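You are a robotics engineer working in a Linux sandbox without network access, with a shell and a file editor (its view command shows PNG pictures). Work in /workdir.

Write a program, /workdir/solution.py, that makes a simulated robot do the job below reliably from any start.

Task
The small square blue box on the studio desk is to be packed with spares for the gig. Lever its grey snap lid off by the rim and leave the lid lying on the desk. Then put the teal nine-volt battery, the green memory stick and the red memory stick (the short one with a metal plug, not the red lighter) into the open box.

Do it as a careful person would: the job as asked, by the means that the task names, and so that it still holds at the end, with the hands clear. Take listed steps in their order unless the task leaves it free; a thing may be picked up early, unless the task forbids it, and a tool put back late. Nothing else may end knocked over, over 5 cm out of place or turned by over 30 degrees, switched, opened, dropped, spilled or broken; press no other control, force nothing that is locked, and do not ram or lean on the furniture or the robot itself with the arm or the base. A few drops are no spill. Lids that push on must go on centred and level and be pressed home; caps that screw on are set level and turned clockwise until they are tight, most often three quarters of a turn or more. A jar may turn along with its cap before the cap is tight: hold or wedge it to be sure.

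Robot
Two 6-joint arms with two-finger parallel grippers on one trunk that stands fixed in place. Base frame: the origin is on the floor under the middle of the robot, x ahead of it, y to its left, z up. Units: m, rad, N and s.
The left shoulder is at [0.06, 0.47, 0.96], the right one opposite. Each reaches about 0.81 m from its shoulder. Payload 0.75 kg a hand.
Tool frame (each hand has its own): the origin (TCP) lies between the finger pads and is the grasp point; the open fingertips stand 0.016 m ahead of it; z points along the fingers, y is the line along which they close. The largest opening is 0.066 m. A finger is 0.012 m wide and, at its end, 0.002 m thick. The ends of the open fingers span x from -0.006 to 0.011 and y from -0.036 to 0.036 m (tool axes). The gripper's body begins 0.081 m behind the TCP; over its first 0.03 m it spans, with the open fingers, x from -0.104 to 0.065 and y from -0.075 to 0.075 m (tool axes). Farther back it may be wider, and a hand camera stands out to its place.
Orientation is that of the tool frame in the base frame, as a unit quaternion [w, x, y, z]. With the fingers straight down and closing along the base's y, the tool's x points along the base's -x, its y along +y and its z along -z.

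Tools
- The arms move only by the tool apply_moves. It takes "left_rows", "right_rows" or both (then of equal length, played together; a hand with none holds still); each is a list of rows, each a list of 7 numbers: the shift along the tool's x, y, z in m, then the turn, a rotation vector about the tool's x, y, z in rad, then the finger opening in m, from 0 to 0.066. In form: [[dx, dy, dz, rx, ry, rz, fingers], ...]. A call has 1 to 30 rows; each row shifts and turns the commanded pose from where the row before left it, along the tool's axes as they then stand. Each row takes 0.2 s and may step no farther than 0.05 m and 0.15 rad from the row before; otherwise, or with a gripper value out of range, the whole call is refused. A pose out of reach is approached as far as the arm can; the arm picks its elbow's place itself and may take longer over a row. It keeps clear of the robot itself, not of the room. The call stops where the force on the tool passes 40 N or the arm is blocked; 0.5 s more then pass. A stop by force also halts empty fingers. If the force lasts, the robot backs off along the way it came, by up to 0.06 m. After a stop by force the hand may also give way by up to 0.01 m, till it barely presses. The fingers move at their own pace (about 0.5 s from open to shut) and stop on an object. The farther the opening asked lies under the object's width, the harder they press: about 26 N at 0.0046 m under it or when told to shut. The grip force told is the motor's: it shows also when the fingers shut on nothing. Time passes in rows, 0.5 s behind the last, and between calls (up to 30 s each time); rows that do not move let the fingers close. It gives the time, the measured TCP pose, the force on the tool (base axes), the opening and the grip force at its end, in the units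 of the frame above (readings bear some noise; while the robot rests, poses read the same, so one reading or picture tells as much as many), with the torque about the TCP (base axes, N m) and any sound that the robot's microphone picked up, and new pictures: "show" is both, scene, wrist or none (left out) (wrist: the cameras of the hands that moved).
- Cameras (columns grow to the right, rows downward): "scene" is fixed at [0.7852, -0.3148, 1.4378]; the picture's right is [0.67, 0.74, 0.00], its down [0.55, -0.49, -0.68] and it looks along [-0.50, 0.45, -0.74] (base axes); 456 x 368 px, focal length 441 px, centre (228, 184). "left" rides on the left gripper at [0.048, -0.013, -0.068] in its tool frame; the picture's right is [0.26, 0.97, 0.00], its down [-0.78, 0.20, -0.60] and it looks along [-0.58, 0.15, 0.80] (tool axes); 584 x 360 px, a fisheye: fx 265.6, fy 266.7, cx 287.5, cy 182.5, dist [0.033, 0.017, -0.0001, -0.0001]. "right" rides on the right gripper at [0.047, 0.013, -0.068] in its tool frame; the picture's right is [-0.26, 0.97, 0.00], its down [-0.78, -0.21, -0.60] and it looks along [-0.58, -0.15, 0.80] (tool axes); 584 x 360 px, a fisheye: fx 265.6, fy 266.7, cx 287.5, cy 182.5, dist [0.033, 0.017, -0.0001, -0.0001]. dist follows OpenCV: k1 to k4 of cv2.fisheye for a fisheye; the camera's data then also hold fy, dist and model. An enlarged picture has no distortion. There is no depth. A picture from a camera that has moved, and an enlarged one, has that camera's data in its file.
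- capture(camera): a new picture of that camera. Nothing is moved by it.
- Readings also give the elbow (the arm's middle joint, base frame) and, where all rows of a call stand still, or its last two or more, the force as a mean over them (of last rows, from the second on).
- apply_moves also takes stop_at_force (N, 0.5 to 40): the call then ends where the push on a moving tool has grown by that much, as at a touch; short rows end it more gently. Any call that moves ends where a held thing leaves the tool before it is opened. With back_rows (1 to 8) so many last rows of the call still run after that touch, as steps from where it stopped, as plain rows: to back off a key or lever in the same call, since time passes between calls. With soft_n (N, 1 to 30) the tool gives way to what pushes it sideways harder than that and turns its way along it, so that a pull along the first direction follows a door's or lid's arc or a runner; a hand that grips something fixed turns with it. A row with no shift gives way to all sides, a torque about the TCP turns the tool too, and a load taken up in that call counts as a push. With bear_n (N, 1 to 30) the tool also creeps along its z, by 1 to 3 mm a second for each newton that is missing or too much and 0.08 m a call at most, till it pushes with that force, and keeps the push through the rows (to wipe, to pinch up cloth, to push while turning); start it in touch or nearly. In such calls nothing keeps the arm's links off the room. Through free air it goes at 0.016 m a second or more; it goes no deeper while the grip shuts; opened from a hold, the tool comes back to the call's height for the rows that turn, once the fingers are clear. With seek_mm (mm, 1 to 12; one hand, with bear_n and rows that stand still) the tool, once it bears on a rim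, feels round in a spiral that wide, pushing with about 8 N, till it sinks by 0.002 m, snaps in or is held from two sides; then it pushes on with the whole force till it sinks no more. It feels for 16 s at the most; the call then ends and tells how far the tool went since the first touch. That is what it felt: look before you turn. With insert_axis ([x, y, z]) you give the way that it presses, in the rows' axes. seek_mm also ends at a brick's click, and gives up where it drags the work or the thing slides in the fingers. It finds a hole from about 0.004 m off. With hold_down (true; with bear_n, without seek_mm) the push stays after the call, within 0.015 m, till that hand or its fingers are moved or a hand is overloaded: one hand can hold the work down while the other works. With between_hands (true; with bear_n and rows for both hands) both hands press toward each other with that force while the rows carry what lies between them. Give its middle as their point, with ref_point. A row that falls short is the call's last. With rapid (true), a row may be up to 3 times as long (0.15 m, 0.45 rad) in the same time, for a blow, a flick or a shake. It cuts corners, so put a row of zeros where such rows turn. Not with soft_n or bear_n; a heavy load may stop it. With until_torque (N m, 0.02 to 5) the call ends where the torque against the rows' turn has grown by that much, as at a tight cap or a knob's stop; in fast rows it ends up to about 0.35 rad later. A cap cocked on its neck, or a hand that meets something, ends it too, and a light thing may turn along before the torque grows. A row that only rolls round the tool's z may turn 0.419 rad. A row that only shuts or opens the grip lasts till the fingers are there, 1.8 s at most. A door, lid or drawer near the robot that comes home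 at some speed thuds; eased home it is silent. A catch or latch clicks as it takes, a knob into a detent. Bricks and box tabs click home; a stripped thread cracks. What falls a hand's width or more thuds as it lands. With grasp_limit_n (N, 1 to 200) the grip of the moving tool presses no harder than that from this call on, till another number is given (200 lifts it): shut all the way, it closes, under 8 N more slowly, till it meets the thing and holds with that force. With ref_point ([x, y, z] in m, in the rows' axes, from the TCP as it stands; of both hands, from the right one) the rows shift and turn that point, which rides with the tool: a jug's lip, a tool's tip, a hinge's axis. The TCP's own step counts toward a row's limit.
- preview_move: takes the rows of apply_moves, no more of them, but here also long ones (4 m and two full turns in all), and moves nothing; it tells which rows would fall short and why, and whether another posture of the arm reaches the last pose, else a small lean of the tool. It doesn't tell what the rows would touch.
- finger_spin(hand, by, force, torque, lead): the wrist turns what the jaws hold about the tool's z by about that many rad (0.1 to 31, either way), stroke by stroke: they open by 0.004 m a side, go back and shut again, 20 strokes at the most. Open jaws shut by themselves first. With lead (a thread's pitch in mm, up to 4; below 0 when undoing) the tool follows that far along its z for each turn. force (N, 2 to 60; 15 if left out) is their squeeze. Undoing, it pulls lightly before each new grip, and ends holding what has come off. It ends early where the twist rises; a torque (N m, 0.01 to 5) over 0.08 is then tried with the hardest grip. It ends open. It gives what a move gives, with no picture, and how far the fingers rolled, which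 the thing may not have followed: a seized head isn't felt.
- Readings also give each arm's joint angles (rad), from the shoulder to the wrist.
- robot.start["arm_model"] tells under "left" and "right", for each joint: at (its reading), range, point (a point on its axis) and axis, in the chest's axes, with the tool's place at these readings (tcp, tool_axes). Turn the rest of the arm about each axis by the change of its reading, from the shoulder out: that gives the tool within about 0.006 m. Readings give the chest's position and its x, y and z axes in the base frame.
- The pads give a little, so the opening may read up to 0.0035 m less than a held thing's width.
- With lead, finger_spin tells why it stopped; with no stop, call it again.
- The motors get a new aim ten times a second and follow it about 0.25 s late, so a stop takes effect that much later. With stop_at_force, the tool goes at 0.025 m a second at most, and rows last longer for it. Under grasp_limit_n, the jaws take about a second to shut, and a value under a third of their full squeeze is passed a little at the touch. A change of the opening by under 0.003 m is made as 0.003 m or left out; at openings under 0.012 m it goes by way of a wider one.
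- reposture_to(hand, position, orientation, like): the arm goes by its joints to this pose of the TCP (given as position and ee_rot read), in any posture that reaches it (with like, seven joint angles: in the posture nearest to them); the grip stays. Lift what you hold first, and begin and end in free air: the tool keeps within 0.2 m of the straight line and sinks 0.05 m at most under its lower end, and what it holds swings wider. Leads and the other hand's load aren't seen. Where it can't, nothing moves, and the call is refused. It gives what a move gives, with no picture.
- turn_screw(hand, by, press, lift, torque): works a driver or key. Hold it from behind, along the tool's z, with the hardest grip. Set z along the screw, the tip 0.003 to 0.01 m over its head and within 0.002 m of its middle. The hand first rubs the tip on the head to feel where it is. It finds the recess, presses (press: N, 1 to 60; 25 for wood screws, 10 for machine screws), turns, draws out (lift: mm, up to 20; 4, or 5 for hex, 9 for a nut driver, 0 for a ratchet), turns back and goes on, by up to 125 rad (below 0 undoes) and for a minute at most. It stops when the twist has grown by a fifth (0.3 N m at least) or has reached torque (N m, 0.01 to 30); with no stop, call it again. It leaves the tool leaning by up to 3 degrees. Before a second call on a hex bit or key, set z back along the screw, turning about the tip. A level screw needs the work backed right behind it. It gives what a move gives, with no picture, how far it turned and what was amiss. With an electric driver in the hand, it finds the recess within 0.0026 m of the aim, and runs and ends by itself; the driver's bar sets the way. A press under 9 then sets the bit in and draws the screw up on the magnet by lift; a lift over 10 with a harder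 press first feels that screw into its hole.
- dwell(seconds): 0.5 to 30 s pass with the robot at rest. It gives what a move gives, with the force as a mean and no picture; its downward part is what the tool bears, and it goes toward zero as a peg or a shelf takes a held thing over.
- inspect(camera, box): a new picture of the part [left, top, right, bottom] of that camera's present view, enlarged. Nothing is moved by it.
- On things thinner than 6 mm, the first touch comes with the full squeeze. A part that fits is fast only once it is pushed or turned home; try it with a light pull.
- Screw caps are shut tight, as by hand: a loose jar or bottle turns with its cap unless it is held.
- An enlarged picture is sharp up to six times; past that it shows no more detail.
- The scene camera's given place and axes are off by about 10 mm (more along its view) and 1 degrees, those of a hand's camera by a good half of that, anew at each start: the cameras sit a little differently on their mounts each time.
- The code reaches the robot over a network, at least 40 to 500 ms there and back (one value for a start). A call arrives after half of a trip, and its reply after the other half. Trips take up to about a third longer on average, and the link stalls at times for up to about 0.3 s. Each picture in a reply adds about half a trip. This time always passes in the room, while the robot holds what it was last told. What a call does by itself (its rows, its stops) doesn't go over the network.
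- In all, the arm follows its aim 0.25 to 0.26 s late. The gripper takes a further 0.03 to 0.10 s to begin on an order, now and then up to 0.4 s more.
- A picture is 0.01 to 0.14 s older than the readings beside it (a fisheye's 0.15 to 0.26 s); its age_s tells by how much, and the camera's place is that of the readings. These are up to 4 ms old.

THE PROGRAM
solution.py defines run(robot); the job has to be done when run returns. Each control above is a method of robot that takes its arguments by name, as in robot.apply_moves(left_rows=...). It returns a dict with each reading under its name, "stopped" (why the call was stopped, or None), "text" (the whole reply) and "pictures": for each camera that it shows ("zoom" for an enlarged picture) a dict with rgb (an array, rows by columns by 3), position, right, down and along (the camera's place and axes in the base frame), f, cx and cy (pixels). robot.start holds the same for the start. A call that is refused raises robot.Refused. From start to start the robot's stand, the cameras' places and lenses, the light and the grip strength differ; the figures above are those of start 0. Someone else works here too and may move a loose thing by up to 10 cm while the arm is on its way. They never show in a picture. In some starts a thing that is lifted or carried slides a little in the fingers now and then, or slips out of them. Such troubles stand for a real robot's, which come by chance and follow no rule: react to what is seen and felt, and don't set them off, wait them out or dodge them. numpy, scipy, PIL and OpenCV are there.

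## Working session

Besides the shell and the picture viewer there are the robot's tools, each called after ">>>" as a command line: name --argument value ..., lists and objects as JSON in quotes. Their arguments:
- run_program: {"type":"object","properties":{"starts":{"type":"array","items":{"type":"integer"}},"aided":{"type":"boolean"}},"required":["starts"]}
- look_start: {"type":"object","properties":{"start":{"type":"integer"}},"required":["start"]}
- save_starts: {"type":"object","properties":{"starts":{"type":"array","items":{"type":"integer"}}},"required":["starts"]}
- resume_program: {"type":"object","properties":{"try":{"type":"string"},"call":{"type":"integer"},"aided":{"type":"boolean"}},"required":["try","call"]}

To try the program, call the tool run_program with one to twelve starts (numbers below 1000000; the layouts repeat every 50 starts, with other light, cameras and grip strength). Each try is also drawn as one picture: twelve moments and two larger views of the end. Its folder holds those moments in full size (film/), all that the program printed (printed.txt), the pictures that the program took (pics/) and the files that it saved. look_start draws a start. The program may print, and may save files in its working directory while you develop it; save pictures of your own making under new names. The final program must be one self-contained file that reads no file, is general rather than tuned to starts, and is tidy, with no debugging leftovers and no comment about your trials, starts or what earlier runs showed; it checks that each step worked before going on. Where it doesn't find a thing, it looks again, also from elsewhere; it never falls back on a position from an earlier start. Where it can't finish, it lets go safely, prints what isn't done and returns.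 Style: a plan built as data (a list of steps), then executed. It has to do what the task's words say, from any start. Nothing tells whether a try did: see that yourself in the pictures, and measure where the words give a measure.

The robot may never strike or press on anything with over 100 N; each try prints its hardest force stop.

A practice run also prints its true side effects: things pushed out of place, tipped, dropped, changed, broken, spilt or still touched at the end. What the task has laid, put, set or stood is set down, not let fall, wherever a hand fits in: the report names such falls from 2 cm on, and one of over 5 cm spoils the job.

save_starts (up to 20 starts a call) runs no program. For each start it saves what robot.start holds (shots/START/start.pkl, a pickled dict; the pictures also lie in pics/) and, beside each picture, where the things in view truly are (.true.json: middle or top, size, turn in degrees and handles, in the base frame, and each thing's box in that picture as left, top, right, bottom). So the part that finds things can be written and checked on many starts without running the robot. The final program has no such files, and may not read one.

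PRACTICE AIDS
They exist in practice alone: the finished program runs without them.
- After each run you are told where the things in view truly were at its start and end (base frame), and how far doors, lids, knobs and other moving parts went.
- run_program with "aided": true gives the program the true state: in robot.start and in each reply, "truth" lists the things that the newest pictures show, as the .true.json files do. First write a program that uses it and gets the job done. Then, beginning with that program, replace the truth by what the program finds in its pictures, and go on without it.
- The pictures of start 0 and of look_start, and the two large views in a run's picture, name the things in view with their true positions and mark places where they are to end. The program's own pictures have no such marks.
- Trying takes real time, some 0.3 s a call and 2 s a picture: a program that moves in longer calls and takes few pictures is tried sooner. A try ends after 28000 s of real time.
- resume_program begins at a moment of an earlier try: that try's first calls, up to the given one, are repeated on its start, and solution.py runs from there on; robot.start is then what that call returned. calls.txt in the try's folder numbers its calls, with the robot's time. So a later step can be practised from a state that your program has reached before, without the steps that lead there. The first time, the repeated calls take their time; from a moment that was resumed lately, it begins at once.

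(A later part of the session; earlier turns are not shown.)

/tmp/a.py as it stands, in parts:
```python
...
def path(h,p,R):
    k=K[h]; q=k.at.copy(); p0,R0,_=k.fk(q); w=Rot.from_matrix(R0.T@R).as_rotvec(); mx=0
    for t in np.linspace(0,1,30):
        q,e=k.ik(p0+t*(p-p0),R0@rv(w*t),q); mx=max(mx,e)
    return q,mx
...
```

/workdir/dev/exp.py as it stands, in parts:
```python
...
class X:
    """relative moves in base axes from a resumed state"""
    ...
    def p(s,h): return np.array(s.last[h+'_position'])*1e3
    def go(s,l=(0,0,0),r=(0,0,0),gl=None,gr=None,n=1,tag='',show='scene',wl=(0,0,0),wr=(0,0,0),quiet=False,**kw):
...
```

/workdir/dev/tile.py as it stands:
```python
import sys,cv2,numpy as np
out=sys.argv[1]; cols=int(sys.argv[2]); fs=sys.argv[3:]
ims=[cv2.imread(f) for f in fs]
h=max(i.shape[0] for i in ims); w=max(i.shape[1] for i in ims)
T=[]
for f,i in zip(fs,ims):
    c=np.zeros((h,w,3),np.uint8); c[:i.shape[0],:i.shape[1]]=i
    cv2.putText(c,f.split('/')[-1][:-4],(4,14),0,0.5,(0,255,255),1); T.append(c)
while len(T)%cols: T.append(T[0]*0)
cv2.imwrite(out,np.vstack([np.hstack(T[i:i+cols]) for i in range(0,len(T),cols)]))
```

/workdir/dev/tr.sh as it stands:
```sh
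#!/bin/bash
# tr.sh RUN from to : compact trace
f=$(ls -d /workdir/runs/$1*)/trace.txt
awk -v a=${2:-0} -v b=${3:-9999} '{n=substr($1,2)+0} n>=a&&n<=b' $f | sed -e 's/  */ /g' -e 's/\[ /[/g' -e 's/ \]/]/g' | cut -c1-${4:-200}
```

>>> resume_program --try "026_start5" --call 12 --aided true

```text
start 5: the program ran to its end; ended at 33 s after 13 calls; force stops 1, the hardest at 40 N; side effects: pick tub is still touched; pick tub lid is still touched; picture: runs/029_start5/film.png
truly, at the start (base frame, m): ear plug box middle [0.44, 0.08, 0.771], turned -90.0 degrees; nine volt battery middle [0.48, -0.14, 0.792], turned -90.0 degrees; memory stick middle [0.426, -0.08, 0.787], turned -90.0 degrees; memory stick middle [0.516, -0.07, 0.787], turned -90.0 degrees; laptop lid middle [0.476, -0.191, 0.78], turned to -0.0 degrees (shut 0.0, open 103.0); ear plug box lid middle [0.44, 0.08, 0.803], turned -90.0 degrees; laptop middle [0.483, -0.191, 0.761], turned -86.0 degrees; white adapter lead middle [0.515, 0.027, 0.759]; usb plug middle [0.516, 0.02, 0.754], turned 80.0 degrees; jack plug middle [0.572, 0.006, 0.754], turned 13.0 degrees; usb plug middle [0.624, -0.019, 0.754], turned 38.0 degrees; video adapter middle [0.57, 0.115, 0.755], turned 76.0 degrees; loose usb cable middle [0.61, 0.131, 0.755]
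truly, at the end (base frame, m): ear plug box middle [0.449, 0.089, 0.771], turned -89.0 degrees; nine volt battery middle [0.48, -0.14, 0.792], turned -90.0 degrees; memory stick middle [0.426, -0.08, 0.787], turned -90.0 degrees; memory stick middle [0.516, -0.07, 0.787], turned -90.0 degrees; ear plug box lid middle [0.449, 0.089, 0.803], turned -89.0 degrees; white adapter lead middle [0.515, 0.027, 0.759]; usb plug middle [0.516, 0.02, 0.754], turned 80.0 degrees; video adapter middle [0.57, 0.115, 0.755], turned 76.0 degrees; jack plug middle [0.572, 0.006, 0.754], turned 13.0 degrees; loose usb cable middle [0.61, 0.131, 0.755]; usb plug middle [0.624, -0.019, 0.754], turned 38.0 degrees; usb plug middle [0.627, 0.265, 0.754], turned -62.0 degrees; laptop lid middle [0.476, -0.191, 0.78], turned to -0.0 degrees (shut 0.0, open 103.0); laptop middle [0.483, -0.191, 0.761], turned -86.0 degrees; lighter middle [0.699, 0.032, 0.757], turned -164.0 degrees; loose audio cable middle [0.702, 0.108, 0.763]
truly, parts that move: laptop lid turns from 0 (shut) to 103 (open) degrees: -0 at the start, -0 to -0 on the way, -0 at the end
1  l 437.0,116.1,810.7 c0,0,0 F-12,8,7 w45.0 f0 | r 451.9,33.0,821.5 c0,0,-4 F-12,-14,10 w18.3 f1 | box 441,81,771 y-90 t0 lid 441,81,803 y-90 t0  
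2  l 437.1,115.9,810.7 c0,0,0 F-10,6,7 w45.0 f0 | r 452.7,34.2,821.2 c0,0,-8 F-13,-13,12 w18.6 f2 | box 441,82,771 y-90 t0 lid 441,82,803 y-90 t0  
3  l 437.6,116.4,810.6 c0,0,0 F-11,8,6 w45.3 f1 | r 453.5,35.1,820.8 c0,0,-12 F-11,-12,13 w18.6 f2 | box 442,83,771 y-90 t0 lid 442,83,803 y-90 t0  
4  l 438.5,117.1,810.5 c0,0,0 F-10,8,7 w45.3 f1 | r 454.0,35.5,820.7 c0,0,-16 F-12,-14,17 w18.9 f3 | box 442,84,771 y-90 t0 lid 442,84,803 y-90 t0  
5  l 439.1,117.5,810.3 c0,0,0 F-9,8,5 w45.3 f1 | r 454.9,36.0,820.5 c0,0,-20 F-11,-14,16 w19.2 f3 | box 443,85,771 y-90 t0 lid 443,85,803 y-90 t0  
6  l 440.8,118.4,810.4 c0,0,0 F-2,6,5 w45.6 f2 | r 456.0,36.9,820.2 c0,0,-24 F-10,-14,19 w19.2 f3 | box 444,85,771 y-90 t0 lid 444,85,803 y-90 t0  
7  l 442.0,118.9,810.4 c0,0,0 F-2,7,5 w45.6 f2 | r 456.9,37.4,820.2 c0,0,-28 F-14,-18,22 w19.5 f4 | box 444,86,771 y-90 t0 lid 445,86,803 y-90 t0  
8  l 442.7,119.5,810.2 c0,0,0 F-2,6,6 w45.6 f2 | r 457.4,38.1,819.9 c0,0,-32 F-14,-20,24 w19.5 f4 | box 445,87,771 y-90 t0 lid 445,87,803 y-90 t0  
9  l 443.2,120.4,810.1 c0,0,0 F-2,8,6 w45.6 f2 | r 459.0,38.7,819.7 c0,0,-36 F-16,-20,26 w19.8 f5 | box 446,87,771 y-90 t0 lid 446,87,803 y-90 t0  
10  l 443.9,121.1,809.5 c0,0,0 F-2,8,6 w45.9 f2 | r 460.4,39.4,819.3 c0,0,-40 F-17,-23,27 w19.8 f5 | box 448,88,771 y-90 t0 lid 448,88,803 y-90 t0  
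11  l 444.7,122.2,809.7 c0,0,0 F1,-1,1 w45.0 f0 | r 461.0,40.4,820.0 c0,0,-44 F-4,-3,2 w18.9 f2 | box 449,89,771 y-90 t0 lid 449,89,803 y-90 t0  1 (right hand): the force on the tool pa
12  l 444.6,122.3,809.7 c0,0,0 F1,0,0 w45.0 f1 | r 461.2,40.6,820.5 c0,0,-48 F-12,-10,5 w18.3 f1 |   
13  l 444.6,122.3,809.6 c0,0,0 F1,0,1 w45.0 f1 | r 461.4,40.4,820.7 c0,0,-48 F-11,-9,5 w18.3 f1 | box 449,89,771 y-89 t0 lid 449,89,803 y-89 t0
```

```bash
cd /workdir && cat >> dev/exp.py <<'EOF'
class Pop(Exception): pass
def m(x,tag,gl=None,gr=None,**k):
    if x.go(tag=tag,gl=gl or x.last['left_gripper_width']*1e3,gr=gr or x.last['right_gripper_width']*1e3,**k): raise Pop
EOF
cat > solution.py <<'EOF'
import sys; sys.path.insert(0,'/workdir/dev')
from exp import *
def run(robot):
    x=X(robot)
    try:
        for i in range(2): m(x,'pre',l=(-2,-4,0),r=(-3,4,0),n=2)
        for i in range(9): m(x,'left up',l=(0,-1,4))
    except Pop: pass
    x.go(show='both')
EOF
```

```text
(no output)
```

>>> resume_program --try "026_start5" --call 12 --aided true

```text
start 5: the program ran to its end; ended at 33 s after 12 calls; force stops 0; side effects: pick tub is still touched; pick tub lid is still touched; picture: runs/030_start5/film.png
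truly, at the start (base frame, m): ear plug box middle [0.44, 0.08, 0.771], turned -90.0 degrees; nine volt battery middle [0.48, -0.14, 0.792], turned -90.0 degrees; memory stick middle [0.426, -0.08, 0.787], turned -90.0 degrees; memory stick middle [0.516, -0.07, 0.787], turned -90.0 degrees; laptop lid middle [0.476, -0.191, 0.78], turned to -0.0 degrees (shut 0.0, open 103.0); ear plug box lid middle [0.44, 0.08, 0.803], turned -90.0 degrees; laptop middle [0.483, -0.191, 0.761], turned -86.0 degrees; white adapter lead middle [0.515, 0.027, 0.759]; usb plug middle [0.516, 0.02, 0.754], turned 80.0 degrees; jack plug middle [0.572, 0.006, 0.754], turned 13.0 degrees; usb plug middle [0.624, -0.019, 0.754], turned 38.0 degrees; video adapter middle [0.57, 0.115, 0.755], turned 76.0 degrees; loose usb cable middle [0.61, 0.131, 0.755]
truly, at the end (base frame, m): ear plug box middle [0.441, 0.082, 0.772], turned -88.0 degrees; nine volt battery middle [0.48, -0.14, 0.792], turned -90.0 degrees; memory stick middle [0.426, -0.08, 0.787], turned -90.0 degrees; memory stick middle [0.516, -0.07, 0.787], turned -90.0 degrees; ear plug box lid middle [0.441, 0.081, 0.804], turned -88.0 degrees; white adapter lead middle [0.515, 0.027, 0.759]; usb plug middle [0.516, 0.02, 0.754], turned 80.0 degrees; video adapter middle [0.57, 0.115, 0.755], turned 76.0 degrees; jack plug middle [0.572, 0.006, 0.754], turned 13.0 degrees; loose usb cable middle [0.61, 0.131, 0.755]; usb plug middle [0.624, -0.019, 0.754], turned 38.0 degrees; laptop lid middle [0.476, -0.191, 0.78], turned to -0.0 degrees (shut 0.0, open 103.0); laptop middle [0.483, -0.191, 0.761], turned -86.0 degrees; usb plug middle [0.627, 0.265, 0.754], turned -62.0 degrees; lighter middle [0.699, 0.032, 0.757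], turned -164.0 degrees; loose audio cable middle [0.702, 0.108, 0.763]
truly, parts that move: laptop lid turns from 0 (shut) to 103 (open) degrees: -0 at the start, -0 to -0 on the way, -0 at the end
1 pre l 436.6,114.3,809.4 c-2,-4,0 F-12,10,7 w45.3 f1 | r 451.0,34.9,821.8 c-3,4,0 F-13,-16,7 w18.6 f2 | box 440,81,771 y-90 t0 lid 440,81,803 y-90 t0  
2 pre l 439.6,114.1,809.0 c-4,-8,0 F-3,10,6 w45.6 f2 | r 451.5,35.3,821.6 c-6,8,0 F-10,-17,9 w18.6 f2 | box 440,81,771 y-90 t0 lid 441,81,803 y-90 t0  
3 left up l 439.7,114.1,808.8 c-4,-9,4 F2,8,0 w45.6 f2 | r 451.4,35.4,821.5 c-6,8,0 F-11,-17,9 w18.6 f2 | box 441,81,771 y-90 t0 lid 441,81,803 y-90 t0  
4 left up l 438.9,114.0,808.0 c-4,-10,8 F1,8,-3 w45.6 f2 | r 451.5,35.5,821.5 c-6,8,0 F-10,-17,10 w18.6 f2 | box 441,81,771 y-90 t0 lid 441,82,803 y-90 t0  
5 left up l 438.1,114.0,807.3 c-4,-11,12 F6,6,-6 w45.6 f2 | r 451.6,35.6,821.5 c-6,8,0 F-10,-16,8 w18.6 f2 | box 441,82,771 y-90 t0 lid 441,82,803 y-90 t0  
6 left up l 436.8,114.0,806.8 c-4,-12,16 F4,7,-9 w45.6 f2 | r 451.7,35.6,821.5 c-6,8,0 F-9,-15,8 w18.6 f2 |   
7 left up l 436.2,113.8,807.4 c-4,-13,20 F6,6,-11 w45.9 f2 | r 451.8,35.7,821.5 c-6,8,0 F-8,-15,8 w18.6 f2 |   
8 left up l 436.4,113.7,810.6 c-4,-14,24 F5,7,-11 w45.9 f3 | r 451.8,35.7,821.5 c-6,8,0 F-8,-14,9 w18.9 f3 | box 441,82,771 y-89 t0 lid 441,82,803 y-89 t0  
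9 left up l 436.5,113.7,813.2 c-4,-15,28 F3,9,-13 w45.9 f3 | r 451.9,35.7,821.5 c-6,8,0 F-7,-15,7 w18.9 f2 |   
10 left up l 436.4,113.6,815.7 c-4,-16,32 F4,9,-11 w46.2 f3 | r 452.2,35.9,821.5 c-6,8,0 F-7,-14,8 w18.9 f3 |   
11 left up l 436.0,113.4,816.5 c-4,-17,36 F6,8,-15 w46.5 f4 | r 452.3,35.9,821.5 c-6,8,0 F-7,-14,9 w18.9 f3 | box 441,82,771 y-89 t1 lid 441,82,804 y-89 t1  
12  l 436.0,113.4,816.9 c-4,-17,36 F7,6,-15 w46.5 f4 | r 452.5,35.8,821.5 c-6,8,0 F-6,-14,9 w18.9 f3 | box 441,82,772 y-88 t1 lid 441,81,804 y-88 t1
```

```bash
cd /workdir && cat > solution.py <<'EOF'
import sys; sys.path.insert(0,'/workdir/dev')
from exp import *
def run(robot):
    x=X(robot)
    try:
        for i in range(6): m(x,'left up',l=(0,-0.5,3))
        for i in range(2):
            m(x,'r close',gr=12,n=2); m(x,'r open',gr=18,n=2)
    except Pop: pass
    x.go(show='both')
EOF
```

```text
(no output)
```

>>> resume_program --try "030_start5" --call 24 --aided true

```text
start 5: the program ran to its end; ended at 45 s after 11 calls; force stops 0; side effects: pick tub lid is still touched; picture: runs/031_start5/film.png
truly, at the start (base frame, m): ear plug box middle [0.44, 0.08, 0.771], turned -90.0 degrees; nine volt battery middle [0.48, -0.14, 0.792], turned -90.0 degrees; memory stick middle [0.426, -0.08, 0.787], turned -90.0 degrees; memory stick middle [0.516, -0.07, 0.787], turned -90.0 degrees; laptop lid middle [0.476, -0.191, 0.78], turned to -0.0 degrees (shut 0.0, open 103.0); ear plug box lid middle [0.44, 0.08, 0.803], turned -90.0 degrees; laptop middle [0.483, -0.191, 0.761], turned -86.0 degrees; white adapter lead middle [0.515, 0.027, 0.759]; usb plug middle [0.516, 0.02, 0.754], turned 80.0 degrees; jack plug middle [0.572, 0.006, 0.754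], turned 13.0 degrees; usb plug middle [0.624, -0.019, 0.754], turned 38.0 degrees; video adapter middle [0.57, 0.115, 0.755], turned 76.0 degrees; loose usb cable middle [0.61, 0.131, 0.755]
truly, at the end (base frame, m): ear plug box middle [0.445, 0.082, 0.771], turned -89.0 degrees; nine volt battery middle [0.48, -0.14, 0.792], turned -90.0 degrees; memory stick middle [0.426, -0.08, 0.787], turned -90.0 degrees; memory stick middle [0.516, -0.07, 0.787], turned -90.0 degrees; ear plug box lid middle [0.445, 0.082, 0.803], turned -89.0 degrees; white adapter lead middle [0.515, 0.027, 0.759]; usb plug middle [0.516, 0.02, 0.754], turned 80.0 degrees; jack plug middle [0.572, 0.006, 0.754], turned 13.0 degrees; video adapter middle [0.57, 0.115, 0.755], turned 76.0 degrees; loose usb cable middle [0.61, 0.131, 0.755]; usb plug middle [0.624, -0.019, 0.754], turned 38.0 degrees; laptop lid middle [0.476, -0.191, 0.78], turned to -0.0 degrees (shut 0.0, open 103.0); laptop middle [0.483, -0.191, 0.761], turned -86.0 degrees; usb plug middle [0.627, 0.265, 0.754], turned -62.0 degrees; lighter middle [0.699, 0.032, 0.757], turned -164.0 degrees; loose usb cable middle [0.703, 0.081, 0.758]
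truly, parts that move: laptop lid turns from 0 (shut) to 103 (open) degrees: -0 at the start, -0 to -0 on the way, -0 at the end
1 left up l 436.2,113.5,818.4 c0,-0,3 F10,6,-16 w46.5 f5 | r 452.5,35.5,821.5 c0,0,0 F-7,-15,8 w18.9 f3 | box 441,82,772 y-88 t2 lid 441,81,804 y-88 t2  
2 left up l 436.0,113.6,820.0 c0,-1,6 F6,8,-16 w46.5 f5 | r 453.1,35.6,821.5 c0,0,0 F-6,-14,9 w18.9 f3 | box 441,83,773 y-88 t4 lid 441,81,805 y-88 t4  
3 left up l 436.2,113.5,822.4 c0,-2,9 F8,8,-16 w46.8 f5 | r 453.8,35.2,822.0 c0,0,0 F-5,-13,9 w18.9 f3 | box 441,84,774 y-87 t6 lid 441,81,806 y-87 t6  
4 left up l 437.7,113.9,827.7 c0,-2,12 F0,-0,1 w45.3 f0 | r 455.6,34.1,822.6 c0,0,0 F-6,-4,1 w18.6 f2 | box 443,86,777 y-87 t10 lid 443,80,809 y-87 t10  1 (right hand): the held thing left the 
5 left up l 437.8,114.0,827.7 c0,-2,15 F2,-1,-3 w45.3 f1 | r 455.7,34.1,822.8 c0,0,0 F-5,-4,1 w18.6 f2 |   
6 left up l 437.3,114.2,827.4 c0,-3,18 F-0,0,-4 w45.0 f0 | r 455.7,34.2,822.9 c0,0,0 F-4,-3,1 w18.6 f2 |   
7 r close l 437.4,115.3,827.4 c0,-3,18 F2,-1,1 w45.0 f0 | r 458.3,32.8,825.1 c0,0,0 F-5,-4,0 w12.7 f1 | box 446,87,777 y-88 t10 lid 446,81,809 y-88 t10  2 (right hand): the held thing left the 
8 r open l 437.5,115.3,827.5 c0,-3,18 F0,-0,0 w45.0 f0 | r 458.3,32.6,825.0 c0,0,0 F-6,-3,0 w17.7 f0 | box 445,80,771 y-86 t0 lid 445,80,803 y-86 t0  
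9 r close l 437.7,115.6,827.5 c0,-3,18 F-1,-1,2 w45.0 f0 | r 458.5,33.1,825.6 c0,0,0 F4,2,-1 w11.5 f1 | box 445,82,771 y-89 t0 lid 445,82,803 y-89 t0  
10 r open l 437.7,115.6,827.5 c0,-3,18 F0,0,1 w45.0 f0 | r 458.4,33.1,825.5 c0,0,0 F3,2,-1 w17.7 f0 |   
11  l 437.7,115.6,827.5 c0,-3,18 F0,-1,1 w45.0 f0 | r 458.3,33.0,825.5 c0,0,0 F1,2,-2 w17.7 f0 |
```

```bash
cd /workdir && cat > solution.py <<'EOF'
import sys; sys.path.insert(0,'/workdir/dev')
from exp import *
def run(robot):
    x=X(robot)
    try:
        for i in range(4): m(x,'r +x',l=(-2,0,0),r=(4,0,0))
        for i in range(8): m(x,'r -x',l=(2,0,0),r=(-5,0,0))
        for i in range(3): m(x,'r up',l=(0,0,-2),r=(2,0,8))
    except Pop: pass
    x.go(show='both')
EOF
```

```text
(no output)
```

>>> resume_program --try "030_start5" --call 14 --aided true

```text
start 5: the program ran to its end; ended at 38 s after 16 calls; force stops 0; side effects: pick tub is still touched; pick tub lid is still touched; picture: runs/032_start5/film.png
truly, at the start (base frame, m): ear plug box middle [0.44, 0.08, 0.771], turned -90.0 degrees; nine volt battery middle [0.48, -0.14, 0.792], turned -90.0 degrees; memory stick middle [0.426, -0.08, 0.787], turned -90.0 degrees; memory stick middle [0.516, -0.07, 0.787], turned -90.0 degrees; laptop lid middle [0.476, -0.191, 0.78], turned to -0.0 degrees (shut 0.0, open 103.0); ear plug box lid middle [0.44, 0.08, 0.803], turned -90.0 degrees; laptop middle [0.483, -0.191, 0.761], turned -86.0 degrees; white adapter lead middle [0.515, 0.027, 0.759]; usb plug middle [0.516, 0.02, 0.754], turned 80.0 degrees; jack plug middle [0.572, 0.006, 0.754], turned 13.0 degrees; usb plug middle [0.624, -0.019, 0.754], turned 38.0 degrees; video adapter middle [0.57, 0.115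, 0.755], turned 76.0 degrees; loose usb cable middle [0.61, 0.131, 0.755]
truly, at the end (base frame, m): ear plug box middle [0.42, 0.08, 0.771], turned -98.0 degrees; nine volt battery middle [0.48, -0.14, 0.792], turned -90.0 degrees; memory stick middle [0.426, -0.08, 0.787], turned -90.0 degrees; memory stick middle [0.516, -0.07, 0.787], turned -90.0 degrees; ear plug box lid middle [0.42, 0.08, 0.803], turned -98.0 degrees; white adapter lead middle [0.515, 0.027, 0.759]; usb plug middle [0.516, 0.02, 0.754], turned 80.0 degrees; video adapter middle [0.57, 0.115, 0.755], turned 76.0 degrees; loose usb cable middle [0.61, 0.131, 0.755]; jack plug middle [0.572, 0.006, 0.754], turned 13.0 degrees; usb plug middle [0.624, -0.019, 0.754], turned 38.0 degrees; usb plug middle [0.627, 0.265, 0.754], turned -62.0 degrees; laptop lid middle [0.476, -0.191, 0.78], turned to -0.0 degrees (shut 0.0, open 103.0); laptop middle [0.483, -0.191, 0.761], turned -86.0 degrees; loose audio cable middle [0.702, 0.108, 0.763]; loose usb cable middle [0.703, 0.081, 0.758]
truly, parts that move: laptop lid turns from 0 (shut) to 103 (open) degrees: -0 at the start, -0 to -0 on the way, -0 at the end
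1 r +x l 440.3,114.4,808.4 c-2,0,0 F7,5,2 w45.6 f2 | r 453.7,35.9,821.7 c4,0,0 F-17,-21,11 w18.9 f2 | box 443,82,771 y-89 t0 lid 443,82,803 y-89 t0  
2 r +x l 438.8,115.1,806.8 c-4,0,0 F8,4,0 w45.6 f2 | r 456.9,36.7,821.5 c8,0,0 F-18,-20,9 w19.2 f3 | box 445,82,771 y-88 t0 lid 445,83,803 y-88 t0  
3 r +x l 437.9,115.3,805.7 c-6,0,0 F11,4,0 w45.6 f1 | r 459.7,37.2,821.8 c12,0,0 F-18,-20,9 w19.2 f3 | box 447,83,771 y-86 t0 lid 447,83,803 y-86 t0  
4 r +x l 433.5,115.1,803.5 c-8,0,0 F11,4,-2 w45.6 f1 | r 464.9,37.2,821.7 c16,0,0 F-18,-20,9 w19.2 f3 | box 450,83,771 y-83 t0 lid 450,83,803 y-83 t0  
5 r -x l 433.3,115.0,803.4 c-6,0,0 F3,6,-1 w45.6 f2 | r 465.1,37.1,821.1 c11,0,0 F13,4,6 w19.5 f4 |   
6 r -x l 432.7,114.4,803.4 c-4,0,0 F-9,11,1 w45.3 f1 | r 464.1,36.4,820.8 c6,0,0 F18,8,2 w19.8 f5 | box 450,83,771 y-84 t0 lid 450,83,803 y-84 t0  
7 r -x l 433.0,113.4,804.3 c-2,0,0 F-15,12,4 w45.6 f2 | r 461.7,34.9,820.6 c1,0,0 F19,8,2 w19.8 f5 | box 448,81,771 y-85 t0 lid 448,81,803 y-85 t0  
8 r -x l 434.5,112.6,805.7 c0,0,0 F-16,11,5 w45.6 f2 | r 458.2,33.5,820.8 c-4,0,0 F17,7,3 w19.5 f4 | box 445,80,771 y-87 t0 lid 445,80,803 y-87 t0  
9 r -x l 437.5,112.5,806.9 c2,0,0 F-15,13,6 w45.6 f2 | r 454.0,33.4,820.7 c-9,0,0 F18,5,4 w19.5 f4 | box 442,80,771 y-89 t0 lid 442,80,803 y-89 t0  
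10 r -x l 440.2,113.0,807.2 c4,0,0 F-15,11,6 w45.6 f2 | r 447.7,34.0,820.6 c-14,0,0 F16,5,2 w19.2 f4 | box 436,80,771 y-91 t0 lid 436,80,803 y-91 t0  
11 r -x l 440.8,112.3,807.4 c6,0,0 F-17,11,6 w45.6 f2 | r 444.5,33.9,820.5 c-19,0,0 F17,5,3 w19.5 f4 | box 434,80,771 y-92 t0 lid 434,80,803 y-92 t0  
12 r -x l 444.0,112.2,807.7 c8,0,0 F-16,13,6 w45.6 f2 | r 438.5,34.3,820.6 c-24,0,0 F17,5,3 w19.5 f5 | box 429,81,771 y-94 t0 lid 429,81,803 y-94 t0  
13 r up l 444.4,111.7,806.7 c8,0,-2 F-10,10,6 w45.3 f1 | r 435.5,34.7,820.6 c-22,0,8 F12,3,-1 w19.5 f5 | box 426,81,771 y-95 t0 lid 426,81,803 y-95 t0  
14 r up l 444.4,111.6,805.5 c8,0,-4 F-13,10,7 w45.3 f0 | r 431.1,34.9,820.9 c-20,0,16 F8,4,-3 w19.5 f4 | box 422,81,771 y-96 t0 lid 422,81,803 y-96 t0  
15 r up l 443.6,110.5,803.9 c8,0,-6 F-13,10,7 w45.3 f0 | r 428.3,34.2,821.6 c-18,0,24 F-2,-3,-5 w19.2 f3 | box 420,80,771 y-97 t0 lid 420,80,803 y-97 t0  
16  l 443.8,110.2,803.8 c8,0,-6 F-8,7,7 w45.3 f1 | r 428.0,34.2,821.7 c-18,0,24 F-0,-3,-6 w18.9 f3 | box 420,80,771 y-98 t0 lid 420,80,803 y-98 t0
```

```bash
cd /workdir && for r in 015 016 017; do echo "--- $r"; grep -v "see \|^\[\|^    [lr] p=" runs/${r}_start5/printed.txt | tail -16 | cut -c1-135 | sed -e 's/0\.\([0-9]\{3\}\)/\1/g'; done; echo; head -12 runs/012_start2/printed.txt | cut -c1-150; tail -8 runs/012_start2/printed.txt | cut -c1-150; cat runs/012_start2/calls.txt | head -8
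```

```text
--- 015
5 l [439.1 115.  810. ] F=[-13.9, 11.2, 7.5] w=45.3 ff=0.8 r [452.4  30.6 813.1] F=[-16.6, -17.7, 5.7] w=40.0 ff=0.0  
6 l [439.6 115.  809.8] F=[-13.9, 12.3, 6.6] w=45.3 ff=1.2 r [453.   30.6 812.2] F=[-16.3, -18.7, 7.4] w=40.0 ff=0.1  
7 l [440.1 115.  809.6] F=[-13.2, 13.5, 7.9] w=45.6 ff=1.3 r [454.7  31.  811.9] F=[-16.5, -20.3, 6.8] w=40.0 ff=0.0  
      box [0.44, 0.08, 776] yaw -89.0 tilt 9 | box lid [0.44, 085, 808] yaw -89.0 tilt 9
8 l [441.  114.9 808.3] F=[-13.5, 16.1, 6.4] w=45.6 ff=1.2 r [455.   31.1 812.1] F=[-15.8, -20.3, 6.8] w=40.0 ff=0.0  
9 l [441.3 114.8 808.2] F=[-10.8, 14.8, 7.5] w=45.6 ff=1.9 r [455.7  31.  811.7] F=[-16.4, -20.2, 7.1] w=40.0 ff=0.1  
10 l [441.8 115.  807.6] F=[-14.1, 17.5, 7.8] w=45.9 ff=1.7 r [457.2  31.4 811.4] F=[-17.0, -22.8, 8.3] w=40.0 ff=0.1  
11 l [442.1 114.9 807.5] F=[-13.8, 16.6, 6.3] w=45.9 ff=2.4 r [458.2  31.5 811.7] F=[-17.4, -23.4, 7.4] w=40.0 ff=0.0  
      box [441, 0.08, 777] yaw -89.0 tilt 11 | box lid [441, 086, 809] yaw -89.0 tilt 11
12 l [443.  114.6 807.1] F=[-15.7, 19.8, 8.3] w=45.9 ff=2.3 r [459.2  31.4 811.2] F=[-16.4, -25.5, 7.6] w=40.0 ff=0.1  
13 l [443.3 114.5 807.1] F=[-13.2, 19.0, 8.5] w=45.9 ff=2.6 r [459.6  31.3 810.8] F=[-16.1, -24.9, 7.7] w=40.0 ff=0.0  
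14 l [444.1 114.6 807.1] F=[-12.2, 20.2, 8.3] w=45.9 ff=1.9 r [460.4  31.6 811.1] F=[-18.8, -28.5, 7.4] w=39.7 ff=0.0  
15 l [445.3 114.2 807. ] F=[-15.8, 22.7, 10.2] w=46.2 ff=3.6 r [461.8  31.4 811.4] F=[-19.0, -29.2, 9.3] w=39.7 ff=0.1  
      box [444, 079, 779] yaw -89.0 tilt 14 | box lid [444, 087, 0.81] yaw -89.0 tilt 14
 l [445.6 114.2 807. ] F=[-14.4, 22.8, 8.8] w=46.2 ff=3.0 r [462.1  31.4 811.6] F=[-18.3, -28.6, 8.2] w=39.7 ff=0.1  
      box [445, 079, 779] yaw -89.0 tilt 14 | box lid [444, 087, 0.81] yaw -89.0 tilt 14
--- 016
006 l [436.3 114.9 810. ] F=[-12.6, 10.4, 7.4] w=45.3 ff=1.0 r [449.1  29.9 813. ] F=[-14.3, -17.6, 6.5] w=40.0 ff=0.1  
      box [0.44, 079, 776] yaw -88.0 tilt 8 | box lid [0.44, 084, 808] yaw -88.0 tilt 8
back l [436.8 115.8 810.4] F=[-10.6, 3.9, 5.6] w=45.0 ff=0.0 r [449.6  30.1 813.4] F=[-0.8, -0.4, 2.6] w=40.0 ff=0.0  
      box [0.44, 0.08, 775] yaw -89.0 tilt 7 | box lid [0.44, 084, 807] yaw -89.0 tilt 7
0.01 l [437.2 114.4 809.2] F=[-10.1, 13.3, 6.8] w=45.6 ff=1.6 r [451.4  30.8 813.2] F=[-14.1, -20.8, 7.3] w=40.0 ff=0.1  
      box [0.44, 079, 777] yaw -89.0 tilt 11 | box lid [0.44, 085, 809] yaw -89.0 tilt 11
back l [437.6 115.8 809.8] F=[-7.3, 2.8, 3.7] w=45.0 ff=0.3 r [450.7  31.1 813.9] F=[3.5, 3.6, 2.1] w=40.0 ff=0.0  
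      box [441, 0.08, 776] yaw -88.0 tilt 8 | box lid [0.44, 084, 808] yaw -88.0 tilt 8
016 l [438.5 113.9 807.2] F=[-11.5, 19.0, 6.9] w=45.9 ff=2.7 r [453.8  31.2 813.1] F=[-14.4, -25.6, 8.3] w=40.0 ff=0.0  
      box [441, 079, 778] yaw -89.0 tilt 13 | box lid [0.44, 086, 0.81] yaw -89.0 tilt 13
back l [437.5 115.8 809.2] F=[-6.1, 3.2, 2.8] w=45.0 ff=0.2 r [451.2  30.8 811.9] F=[5.8, 7.2, 1.6] w=40.0 ff=0.1  
      box [0.44, 0.08, 775] yaw -88.0 tilt 6 | box lid [0.44, 084, 807] yaw -88.0 tilt 6
 l [437.4 115.8 809.4] F=[-8.4, 3.4, 4.4] w=45.0 ff=0.3 r [450.5  30.2 811.2] F=[6.9, 6.6, -0.6] w=40.0 ff=0.1  
      box [0.44, 0.08, 774] yaw -88.0 tilt 5 | box lid [0.44, 083, 806] yaw -88.0 tilt 5
--- 017
1 l [446.2 123.4 803.5] F=[-10.2, 7.2, 7.0] w=45.0 ff=0.1 r [444.6  36.9 829.4] F=[-14.2, -14.1, 5.5] w=30.1 ff=0.0  
      box [0.44, 0.08, 771] yaw -90.0 tilt 0 | box lid [0.44, 0.08, 803] yaw -90.0 tilt 0
2 l [444.9 120.9 803.7] F=[-9.0, 5.5, 7.3] w=45.0 ff=0.1 r [443.9  38.4 828.7] F=[-13.9, -15.0, 5.6] w=30.1 ff=0.0  
3 l [444.5 119.1 803.5] F=[-10.6, 6.1, 7.0] w=45.0 ff=0.0 r [443.   40.2 829.3] F=[-13.7, -13.9, 6.1] w=30.1 ff=0.0  
      box [0.44, 083, 771] yaw -91.0 tilt 0 | box lid [0.44, 083, 803] yaw -91.0 tilt 0
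4 l [444.6 118.  803.2] F=[-8.2, 6.9, 6.5] w=45.0 ff=0.3 r [442.7  41.5 828.9] F=[-13.7, -14.9, 4.9] w=30.1 ff=0.4  
5 l [443.8 116.2 803.2] F=[-9.4, 8.5, 6.3] w=45.0 ff=0.4 r [441.6  43.1 828.9] F=[-13.4, -15.5, 5.0] w=30.1 ff=0.2  
      box [438, 081, 777] yaw -94.0 tilt 10 | box lid [438, 086, 808] yaw -94.0 tilt 10
6 l [444.6 116.3 802.9] F=[-9.3, 9.2, 6.6] w=45.3 ff=1.2 r [443.4  43.9 829.3] F=[-14.1, -17.5, 6.5] w=30.1 ff=0.7  
7 l [445.8 116.2 803.1] F=[-8.0, 10.5, 6.5] w=45.6 ff=1.2 r [444.   44.4 829.6] F=[-14.3, -20.5, 7.2] w=30.4 ff=1.3  
      box [0.44, 081, 777] yaw -94.0 tilt 10 | box lid [0.44, 087, 809] yaw -94.0 tilt 10
8 l [446.7 116.1 802.8] F=[-6.7, 11.8, 6.0] w=45.6 ff=2.0 r [445.3  44.7 829.3] F=[-11.8, -19.6, 8.0] w=30.4 ff=1.9  
9 l [447.2 116.3 802.3] F=[-7.2, 13.9, 7.2] w=45.9 ff=2.3 r [446.1  44.5 828.9] F=[-15.8, -24.7, 9.7] w=30.7 ff=2.4  
      box [442, 082, 777] yaw -93.0 tilt 10 | box lid [442, 087, 808] yaw -93.0 tilt 10
 l [447.5 116.3 802.2] F=[-7.5, 15.3, 7.8] w=45.9 ff=2.8 r [446.3  44.6 828.8] F=[-12.7, -25.0, 9.3] w=31.0 ff=2.5  
      box [442, 082, 776] yaw -93.0 tilt 10 | box lid [442, 087, 808] yaw -93.0 tilt 10

0 l s=376.3 z=0.809 Fu=3.2 Fz=4.0 ff=0.7 r s=303.8 z=0.7937 Fu=-15.7 Fz=8.3 ff=1.0 None
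1 l s=377.3 z=0.8087 Fu=3.7 Fz=6.3 ff=0.8 r s=305.0 z=0.7937 Fu=-17.5 Fz=8.5 ff=0.4 None
2 l s=377.5 z=0.8085 Fu=2.3 Fz=5.1 ff=0.6 r s=305.2 z=0.7937 Fu=-16.5 Fz=8.6 ff=1.2 None
3 l s=378.0 z=0.8084 Fu=2.9 Fz=5.0 ff=1.4 r s=306.2 z=0.7936 Fu=-18.5 Fz=9.5 ff=1.3 None
4 l s=378.2 z=0.8082 Fu=4.2 Fz=4.6 ff=0.9 r s=306.4 z=0.7936 Fu=-17.9 Fz=9.8 ff=1.6 None
5 l s=378.3 z=0.8081 Fu=4.0 Fz=4.6 ff=1.3 r s=306.6 z=0.7936 Fu=-17.5 Fz=8.3 ff=1.2 None
6 l s=379.4 z=0.808 Fu=4.3 Fz=3.9 ff=1.5 r s=307.5 z=0.7935 Fu=-19.7 Fz=9.8 ff=0.8 None
7 l s=381.3 z=0.8076 Fu=5.4 Fz=3.7 ff=0.5 r s=308.5 z=0.7931 Fu=-17.1 Fz=10.0 ff=0.9 None
8 l s=381.2 z=0.8074 Fu=4.7 Fz=3.7 ff=0.8 r s=308.7 z=0.793 Fu=-19.0 Fz=9.3 ff=1.6 None
9 l s=381.8 z=0.8073 Fu=5.9 Fz=4.0 ff=0.8 r s=309.5 z=0.7927 Fu=-19.6 Fz=10.3 ff=1.5 None
10 l s=382.3 z=0.8072 Fu=6.0 Fz=3.9 ff=1.8 r s=310.1 z=0.7927 Fu=-21.1 Fz=11.0 ff=1.9 None
11 l s=382.8 z=0.8071 Fu=7.0 Fz=4.9 ff=1.7 r s=310.6 z=0.7924 Fu=-21.0 Fz=11.1 ff=2.0 None
9 l s=381.8 z=0.8073 Fu=5.9 Fz=4.0 ff=0.8 r s=309.5 z=0.7927 Fu=-19.6 Fz=10.3 ff=1.5 None
10 l s=382.3 z=0.8072 Fu=6.0 Fz=3.9 ff=1.8 r s=310.1 z=0.7927 Fu=-21.1 Fz=11.0 ff=1.9 None
11 l s=382.8 z=0.8071 Fu=7.0 Fz=4.9 ff=1.7 r s=310.6 z=0.7924 Fu=-21.0 Fz=11.1 ff=2.0 None
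12 l s=383.2 z=0.8068 Fu=7.0 Fz=4.8 ff=2.3 r s=311.1 z=0.7924 Fu=-21.8 Fz=11.7 ff=2.1 None
13 l s=383.7 z=0.8067 Fu=5.7 Fz=4.0 ff=1.9 r s=311.6 z=0.7925 Fu=-23.6 Fz=10.6 ff=1.9 None
14 l s=384.2 z=0.8067 Fu=7.1 Fz=4.8 ff=1.8 r s=312.1 z=0.7924 Fu=-21.9 Fz=11.1 ff=2.0 None
15 l s=384.7 z=0.8067 Fu=6.7 Fz=4.7 ff=1.7 r s=312.8 z=0.7925 Fu=-23.8 Fz=11.6 ff=2.1 None
dict_keys(['stopped', 'text', 'time', 'left_position', 'left_ee_rot', 'left_ft_force', 'left_moment', 'left_gripper_width', 'left_finger_force', 'left
1 2.0 s apply_moves
2 8.0 s apply_moves
3 10.4 s apply_moves
4 12.6 s apply_moves
5 14.2 s apply_moves
6 15.2 s apply_moves
7 16.1 s apply_moves
8 16.9 s apply_moves
```

```bash
cd /workdir && cat > solution.py <<'EOF'
import sys; sys.path.insert(0,'/workdir/dev')
from exp import *
def run(robot):
    x=X(robot)
    try:
        for i in range(14):
            pl,pr=x.p('left'),x.p('right')
            m(x,'push',l=(np.clip(0.5*(438-pl[0]),-3,3)-1,-3,np.clip(0.5*(810-pl[2]),-2,3)),r=(np.clip(0.5*(451-pr[0]),-3,3)-0.5,np.clip(34.5-pr[1],0,3),-0.7),n=2)
    except Pop: pass
    x.go(show='both')
EOF
```

```text
(no output)
```

>>> resume_program --try "030_start5" --call 14 --aided true

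```text
start 5: the program ran to its end; ended at 40 s after 15 calls; force stops 0; side effects: pick tub is still touched; pick tub lid is still touched; picture: runs/033_start5/film.png
truly, at the start (base frame, m): ear plug box middle [0.44, 0.08, 0.771], turned -90.0 degrees; nine volt battery middle [0.48, -0.14, 0.792], turned -90.0 degrees; memory stick middle [0.426, -0.08, 0.787], turned -90.0 degrees; memory stick middle [0.516, -0.07, 0.787], turned -90.0 degrees; laptop lid middle [0.476, -0.191, 0.78], turned to -0.0 degrees (shut 0.0, open 103.0); ear plug box lid middle [0.44, 0.08, 0.803], turned -90.0 degrees; laptop middle [0.483, -0.191, 0.761], turned -86.0 degrees; white adapter lead middle [0.515, 0.027, 0.759]; usb plug middle [0.516, 0.02, 0.754], turned 80.0 degrees; jack plug middle [0.572, 0.006, 0.754], turned 13.0 degrees; usb plug middle [0.624, -0.019, 0.754], turned 38.0 degrees; video adapter middle [0.57, 0.115, 0.755], turned 76.0 degrees; loose usb cable middle [0.61, 0.131, 0.755]
truly, at the end (base frame, m): ear plug box middle [0.445, 0.081, 0.771], turned -86.0 degrees; nine volt battery middle [0.48, -0.14, 0.792], turned -90.0 degrees; memory stick middle [0.426, -0.08, 0.787], turned -90.0 degrees; memory stick middle [0.516, -0.07, 0.787], turned -90.0 degrees; ear plug box lid middle [0.445, 0.082, 0.803], turned -86.0 degrees; white adapter lead middle [0.515, 0.027, 0.759]; usb plug middle [0.516, 0.02, 0.754], turned 80.0 degrees; video adapter middle [0.57, 0.115, 0.755], turned 76.0 degrees; jack plug middle [0.572, 0.006, 0.754], turned 13.0 degrees; loose usb cable middle [0.61, 0.131, 0.755]; usb plug middle [0.624, -0.019, 0.754], turned 38.0 degrees; laptop lid middle [0.476, -0.191, 0.78], turned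 to -0.0 degrees (shut 0.0, open 103.0); laptop middle [0.483, -0.191, 0.761], turned -86.0 degrees; usb plug middle [0.627, 0.265, 0.754], turned -62.0 degrees; lighter middle [0.699, 0.032, 0.757], turned -164.0 degrees; loose audio cable middle [0.702, 0.108, 0.763]
truly, parts that move: laptop lid turns from 0 (shut) to 103 (open) degrees: -0 at the start, -0 to -0 on the way, -0 at the end
1 push l 440.5,114.0,808.4 c-2,-3,0 F2,10,4 w45.6 f2 | r 451.8,35.6,821.3 c-1,0,-1 F-4,-13,9 w18.9 f2 | box 441,81,771 y-90 t0 lid 441,81,803 y-90 t0  
2 push l 441.0,113.6,807.9 c-4,-6,1 F8,10,3 w45.9 f1 | r 452.2,35.4,821.3 c-2,0,-1 F2,-8,9 w18.9 f3 |   
3 push l 441.3,113.1,807.1 c-7,-9,2 F10,11,2 w45.9 f2 | r 452.5,35.3,821.1 c-3,0,-2 F6,-5,8 w19.2 f3 |   
4 push l 441.3,112.9,806.1 c-9,-12,4 F12,14,0 w45.9 f3 | r 452.6,35.1,820.8 c-4,0,-3 F10,-4,8 w19.2 f4 | box 442,81,771 y-90 t0 lid 442,81,803 y-90 t0  
5 push l 440.6,112.5,804.9 c-12,-15,6 F15,13,-2 w46.2 f4 | r 452.9,34.7,820.8 c-5,0,-4 F8,-5,10 w19.5 f4 | box 442,81,771 y-89 t0 lid 442,81,803 y-89 t0  
6 push l 438.7,112.0,803.2 c-14,-18,8 F17,14,-6 w46.2 f3 | r 453.0,34.5,820.5 c-7,0,-4 F11,-4,9 w19.8 f5 |   
7 push l 437.9,111.2,802.9 c-16,-21,11 F18,15,-7 w46.5 f5 | r 453.0,33.8,820.6 c-8,0,-5 F12,-4,10 w19.8 f6 | box 441,80,771 y-89 t0 lid 441,80,803 y-89 t0  
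8 push l 436.9,109.8,803.0 c-16,-24,14 F16,16,-10 w46.8 f5 | r 452.9,32.6,820.4 c-10,1,-6 F-0,-12,11 w19.5 f28 | box 441,79,771 y-88 t0 lid 441,79,803 y-88 t0  
9 push l 438.3,111.9,802.4 c-17,-27,17 F-2,3,1 w45.3 f1 | r 455.4,31.5,823.6 c-11,3,-6 F-5,-6,3 w12.7 f8 | box 442,80,771 y-88 t0 lid 442,80,803 y-88 t0  2 (right hand): the held thing left the 
10 push l 438.8,112.1,802.6 c-18,-30,20 F-1,4,-1 w45.3 f1 | r 456.2,31.2,823.6 c-14,6,-7 F-8,-11,3 w12.4 f4 | box 444,80,771 y-87 t0 lid 444,80,803 y-87 t0  
11 push l 439.1,111.9,802.4 c-20,-33,23 F2,6,-3 w45.3 f1 | r 456.3,31.4,823.7 c-17,9,-8 F-1,-9,4 w12.4 f4 |   
12 push l 439.1,112.1,801.5 c-21,-36,26 F5,8,-5 w45.6 f2 | r 457.1,31.8,823.6 c-20,12,-8 F-1,-11,6 w12.4 f3 | box 444,81,771 y-87 t0 lid 444,81,803 y-87 t0  
13 push l 439.5,112.2,801.4 c-23,-39,29 F5,11,-5 w45.9 f2 | r 457.7,32.4,823.6 c-24,14,-9 F5,-11,6 w12.4 f4 | box 445,81,771 y-86 t0 lid 445,81,803 y-86 t0  
14 push l 440.0,112.2,801.8 c-24,-42,32 F11,10,-10 w46.2 f4 | r 458.6,32.5,823.4 c-27,16,-10 F12,-7,6 w12.4 f4 |   
15  l 440.0,112.3,801.8 c-24,-42,32 F11,12,-10 w46.2 f4 | r 458.7,32.5,823.4 c-27,16,-10 F12,-7,6 w12.4 f4 | box 445,81,771 y-86 t0 lid 445,82,803 y-86 t0
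```

```bash
cd /workdir && dev/tr.sh 026 84 89 | grep " l \[" | sed -e 's/lag\[[^]]*\]//g' | cut -c1-150; cat > solution.py <<'EOF'
import sys; sys.path.insert(0,'/workdir/dev')
from exp import *
def run(robot):
    x=X(robot)
    print([t for t in robot.start.get('truth',[]) if t['name'][:3]=='ear'])
    robot.inspect(camera='left',box=[270,50,450,230])
    robot.inspect(camera='right',box=[190,30,370,210])
    robot.inspect(camera='scene',box=[190,150,300,260])
    try:
        m(x,'wait',n=10,gl=45,gr=18)
        for i in range(3): m(x,'left only',l=(-1,-2,0),gl=45,gr=18)
        for i in range(3): m(x,'right only',r=(-2,2,0),gl=45,gr=18)
    except Pop: pass
    x.go(show='both')
EOF
```

```text
[84] l [384.7 167. 810.8]  w45.0 f0 F[-12. 7. 8.] r [408.4 85.5 821.4]  w18.3 f0 F[-14. -16. 7.] 
[85] l [385.4 166.7 810.4]  w45.3 f1 F[-8. 8. 7.] r [408.7 86.2 821.3]  w18.3 f0 F[-13. -18. 7.] 
[86] l [385.4 165.1 809.8]  w45.3 f2 F[-8. 8. 6.] r [408.5 86.7 821.3]  w18.6 f0 F[-5. -12. 5.] 
[87] l [386.5 164.9 809.2]  w45.6 f1 F[-3. 7. 6.] r [410.5 86.6 822.1]  w18.6 f1 F[-13. -20. 6.] 
[88] l [386.9 164.5 808.8]  w45.9 f2 F[-2. 11. 6.] r [412.4 87.1 822.6]  w18.6 f2 F[-1. -12. 6.] 
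[89] l [381.3 156.1 809.7]  w45.0 f1 F[-1. 3. 4.] r [400.5 94.6 822.]  w18.0 f0 F[-4. -8. 6.] pop
```

>>> resume_program --try "026_start5" --call 88 --aided true

```text
start 5: the program ran to its end; ended at 134 s after 5 calls; force stops 0; side effects: pick tub is still touched; pick tub lid is still touched; picture: runs/034_start5/film.png
truly, at the start (base frame, m): ear plug box middle [0.44, 0.08, 0.771], turned -90.0 degrees; nine volt battery middle [0.48, -0.14, 0.792], turned -90.0 degrees; memory stick middle [0.426, -0.08, 0.787], turned -90.0 degrees; memory stick middle [0.516, -0.07, 0.787], turned -90.0 degrees; laptop lid middle [0.476, -0.191, 0.78], turned to -0.0 degrees (shut 0.0, open 103.0); ear plug box lid middle [0.44, 0.08, 0.803], turned -90.0 degrees; laptop middle [0.483, -0.191, 0.761], turned -86.0 degrees; white adapter lead middle [0.515, 0.027, 0.759]; usb plug middle [0.516, 0.02, 0.754], turned 80.0 degrees; jack plug middle [0.572, 0.006, 0.754], turned 13.0 degrees; usb plug middle [0.624, -0.019, 0.754], turned 38.0 degrees; video adapter middle [0.57, 0.115, 0.755], turned 76.0 degrees; loose usb cable middle [0.61, 0.131, 0.755]
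truly, at the end (base frame, m): ear plug box middle [0.394, 0.126, 0.771], turned -85.0 degrees; nine volt battery middle [0.48, -0.14, 0.792], turned -90.0 degrees; memory stick middle [0.426, -0.08, 0.787], turned -90.0 degrees; memory stick middle [0.516, -0.07, 0.787], turned -90.0 degrees; ear plug box lid middle [0.393, 0.14, 0.803], turned -86.0 degrees; white adapter lead middle [0.515, 0.027, 0.759]; usb plug middle [0.516, 0.02, 0.754], turned 80.0 degrees; video adapter middle [0.57, 0.115, 0.755], turned 76.0 degrees; jack plug middle [0.572, 0.006, 0.754], turned 13.0 degrees; loose usb cable middle [0.61, 0.131, 0.755]; usb plug middle [0.627, 0.265, 0.754], turned -62.0 degrees; usb plug middle [0.624, -0.019, 0.754], turned 38.0 degrees; laptop lid middle [0.476, -0.191, 0.78], turned to -0.0 degrees (shut 0.0, open 103.0); laptop middle [0.483, -0.191, 0.761], turned -86.0 degrees; loose audio cable middle [0.702, 0.108, 0.763]; loose usb cable middle [0.703, 0.081, 0.758]
truly, parts that move: laptop lid turns from 0 (shut) to 103 (open) degrees: -0 at the start, -0 to -0 on the way, -0 at the end; kick fader slides from 0 (shut) to 80 (open) mm: -0 at the start, -0 to -0 on the way, -0 at the end; first f key turns from 0 (shut) to 4 (open) degrees: -0 at the start, -0 to -0 on the way, -0 at the end; first f sharp key turns from 0 (shut) to 6 (open) degrees: -0 at the start, -0 to -0 on the way, -0 at the end; first g key turns from 0 (shut) to 4 (open) degrees: -0 at the start, -0 to -0 on the way, -0 at the end; first g sharp key turns from 0 (shut) to 6 (open) degrees: -0 at the start, -0 to -0 on the way, -0 at the end; first a key turns from 0 (shut) to 4 (open) degrees: -0 at the start, -0 to -0 on the way, -0 at the end
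[{'name': 'ear plug box', 'centre': [0.394, 0.132, 0.771], 'size': [0.07, 0.07, 0.042], 'yaw': -84.0, 'tilt': 1, 'foot_top_z': [0.75, 0.793]}, {'name': 'ear plug box lid', 'centre': [0.394, 0.132, 0.804], 'size': [0.072, 0.072, 0.022], 'yaw': -84.0, 'tilt': 1, 'foot_top_z': [0.792, 0.815]}]
1 wait l 382.5,158.6,809.2 c0,0,0 F-4,3,4 w45.0 f0 | r 401.5,93.7,821.9 c0,0,0 F-4,-6,5 w18.0 f0 | box 394,126,771 y-85 t0 lid 393,140,803 y-86 t0 pop 
2  l 382.5,158.5,809.2 c0,0,0 F-4,3,5 w45.0 f0 | r 401.5,93.8,821.7 c0,0,0 F-5,-7,5 w18.0 f0 |
```

```bash
cd /workdir && ls runs/034_start5/pics | tail; cat runs/034_start5/calls.txt | tail -6; python3 dev/tile.py viz/t.png 3 $(ls runs/034_start5/pics/*zoom*.png | tail -3); python3 -c "
import cv2; im=cv2.imread('/workdir/viz/t.png'); print(im.shape); im=cv2.resize(im,None,fx=1500/im.shape[1],fy=1500/im.shape[1]); im=(255*(im/255.)**0.6).astype('uint8'); cv2.imwrite('/workdir/viz/t.png',im)"
```

```text
115_zoom.json
115_zoom.png
116_scene.json
116_scene.png
117_left.json
117_left.png
117_right.json
117_right.png
117_scene.json
117_scene.png
88 130.4 s apply_moves
89 130.4 s inspect
90 130.6 s inspect
91 130.7 s inspect
92 133.3 s apply_moves
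93 134.1 s apply_moves
(584, 1752, 3)
```

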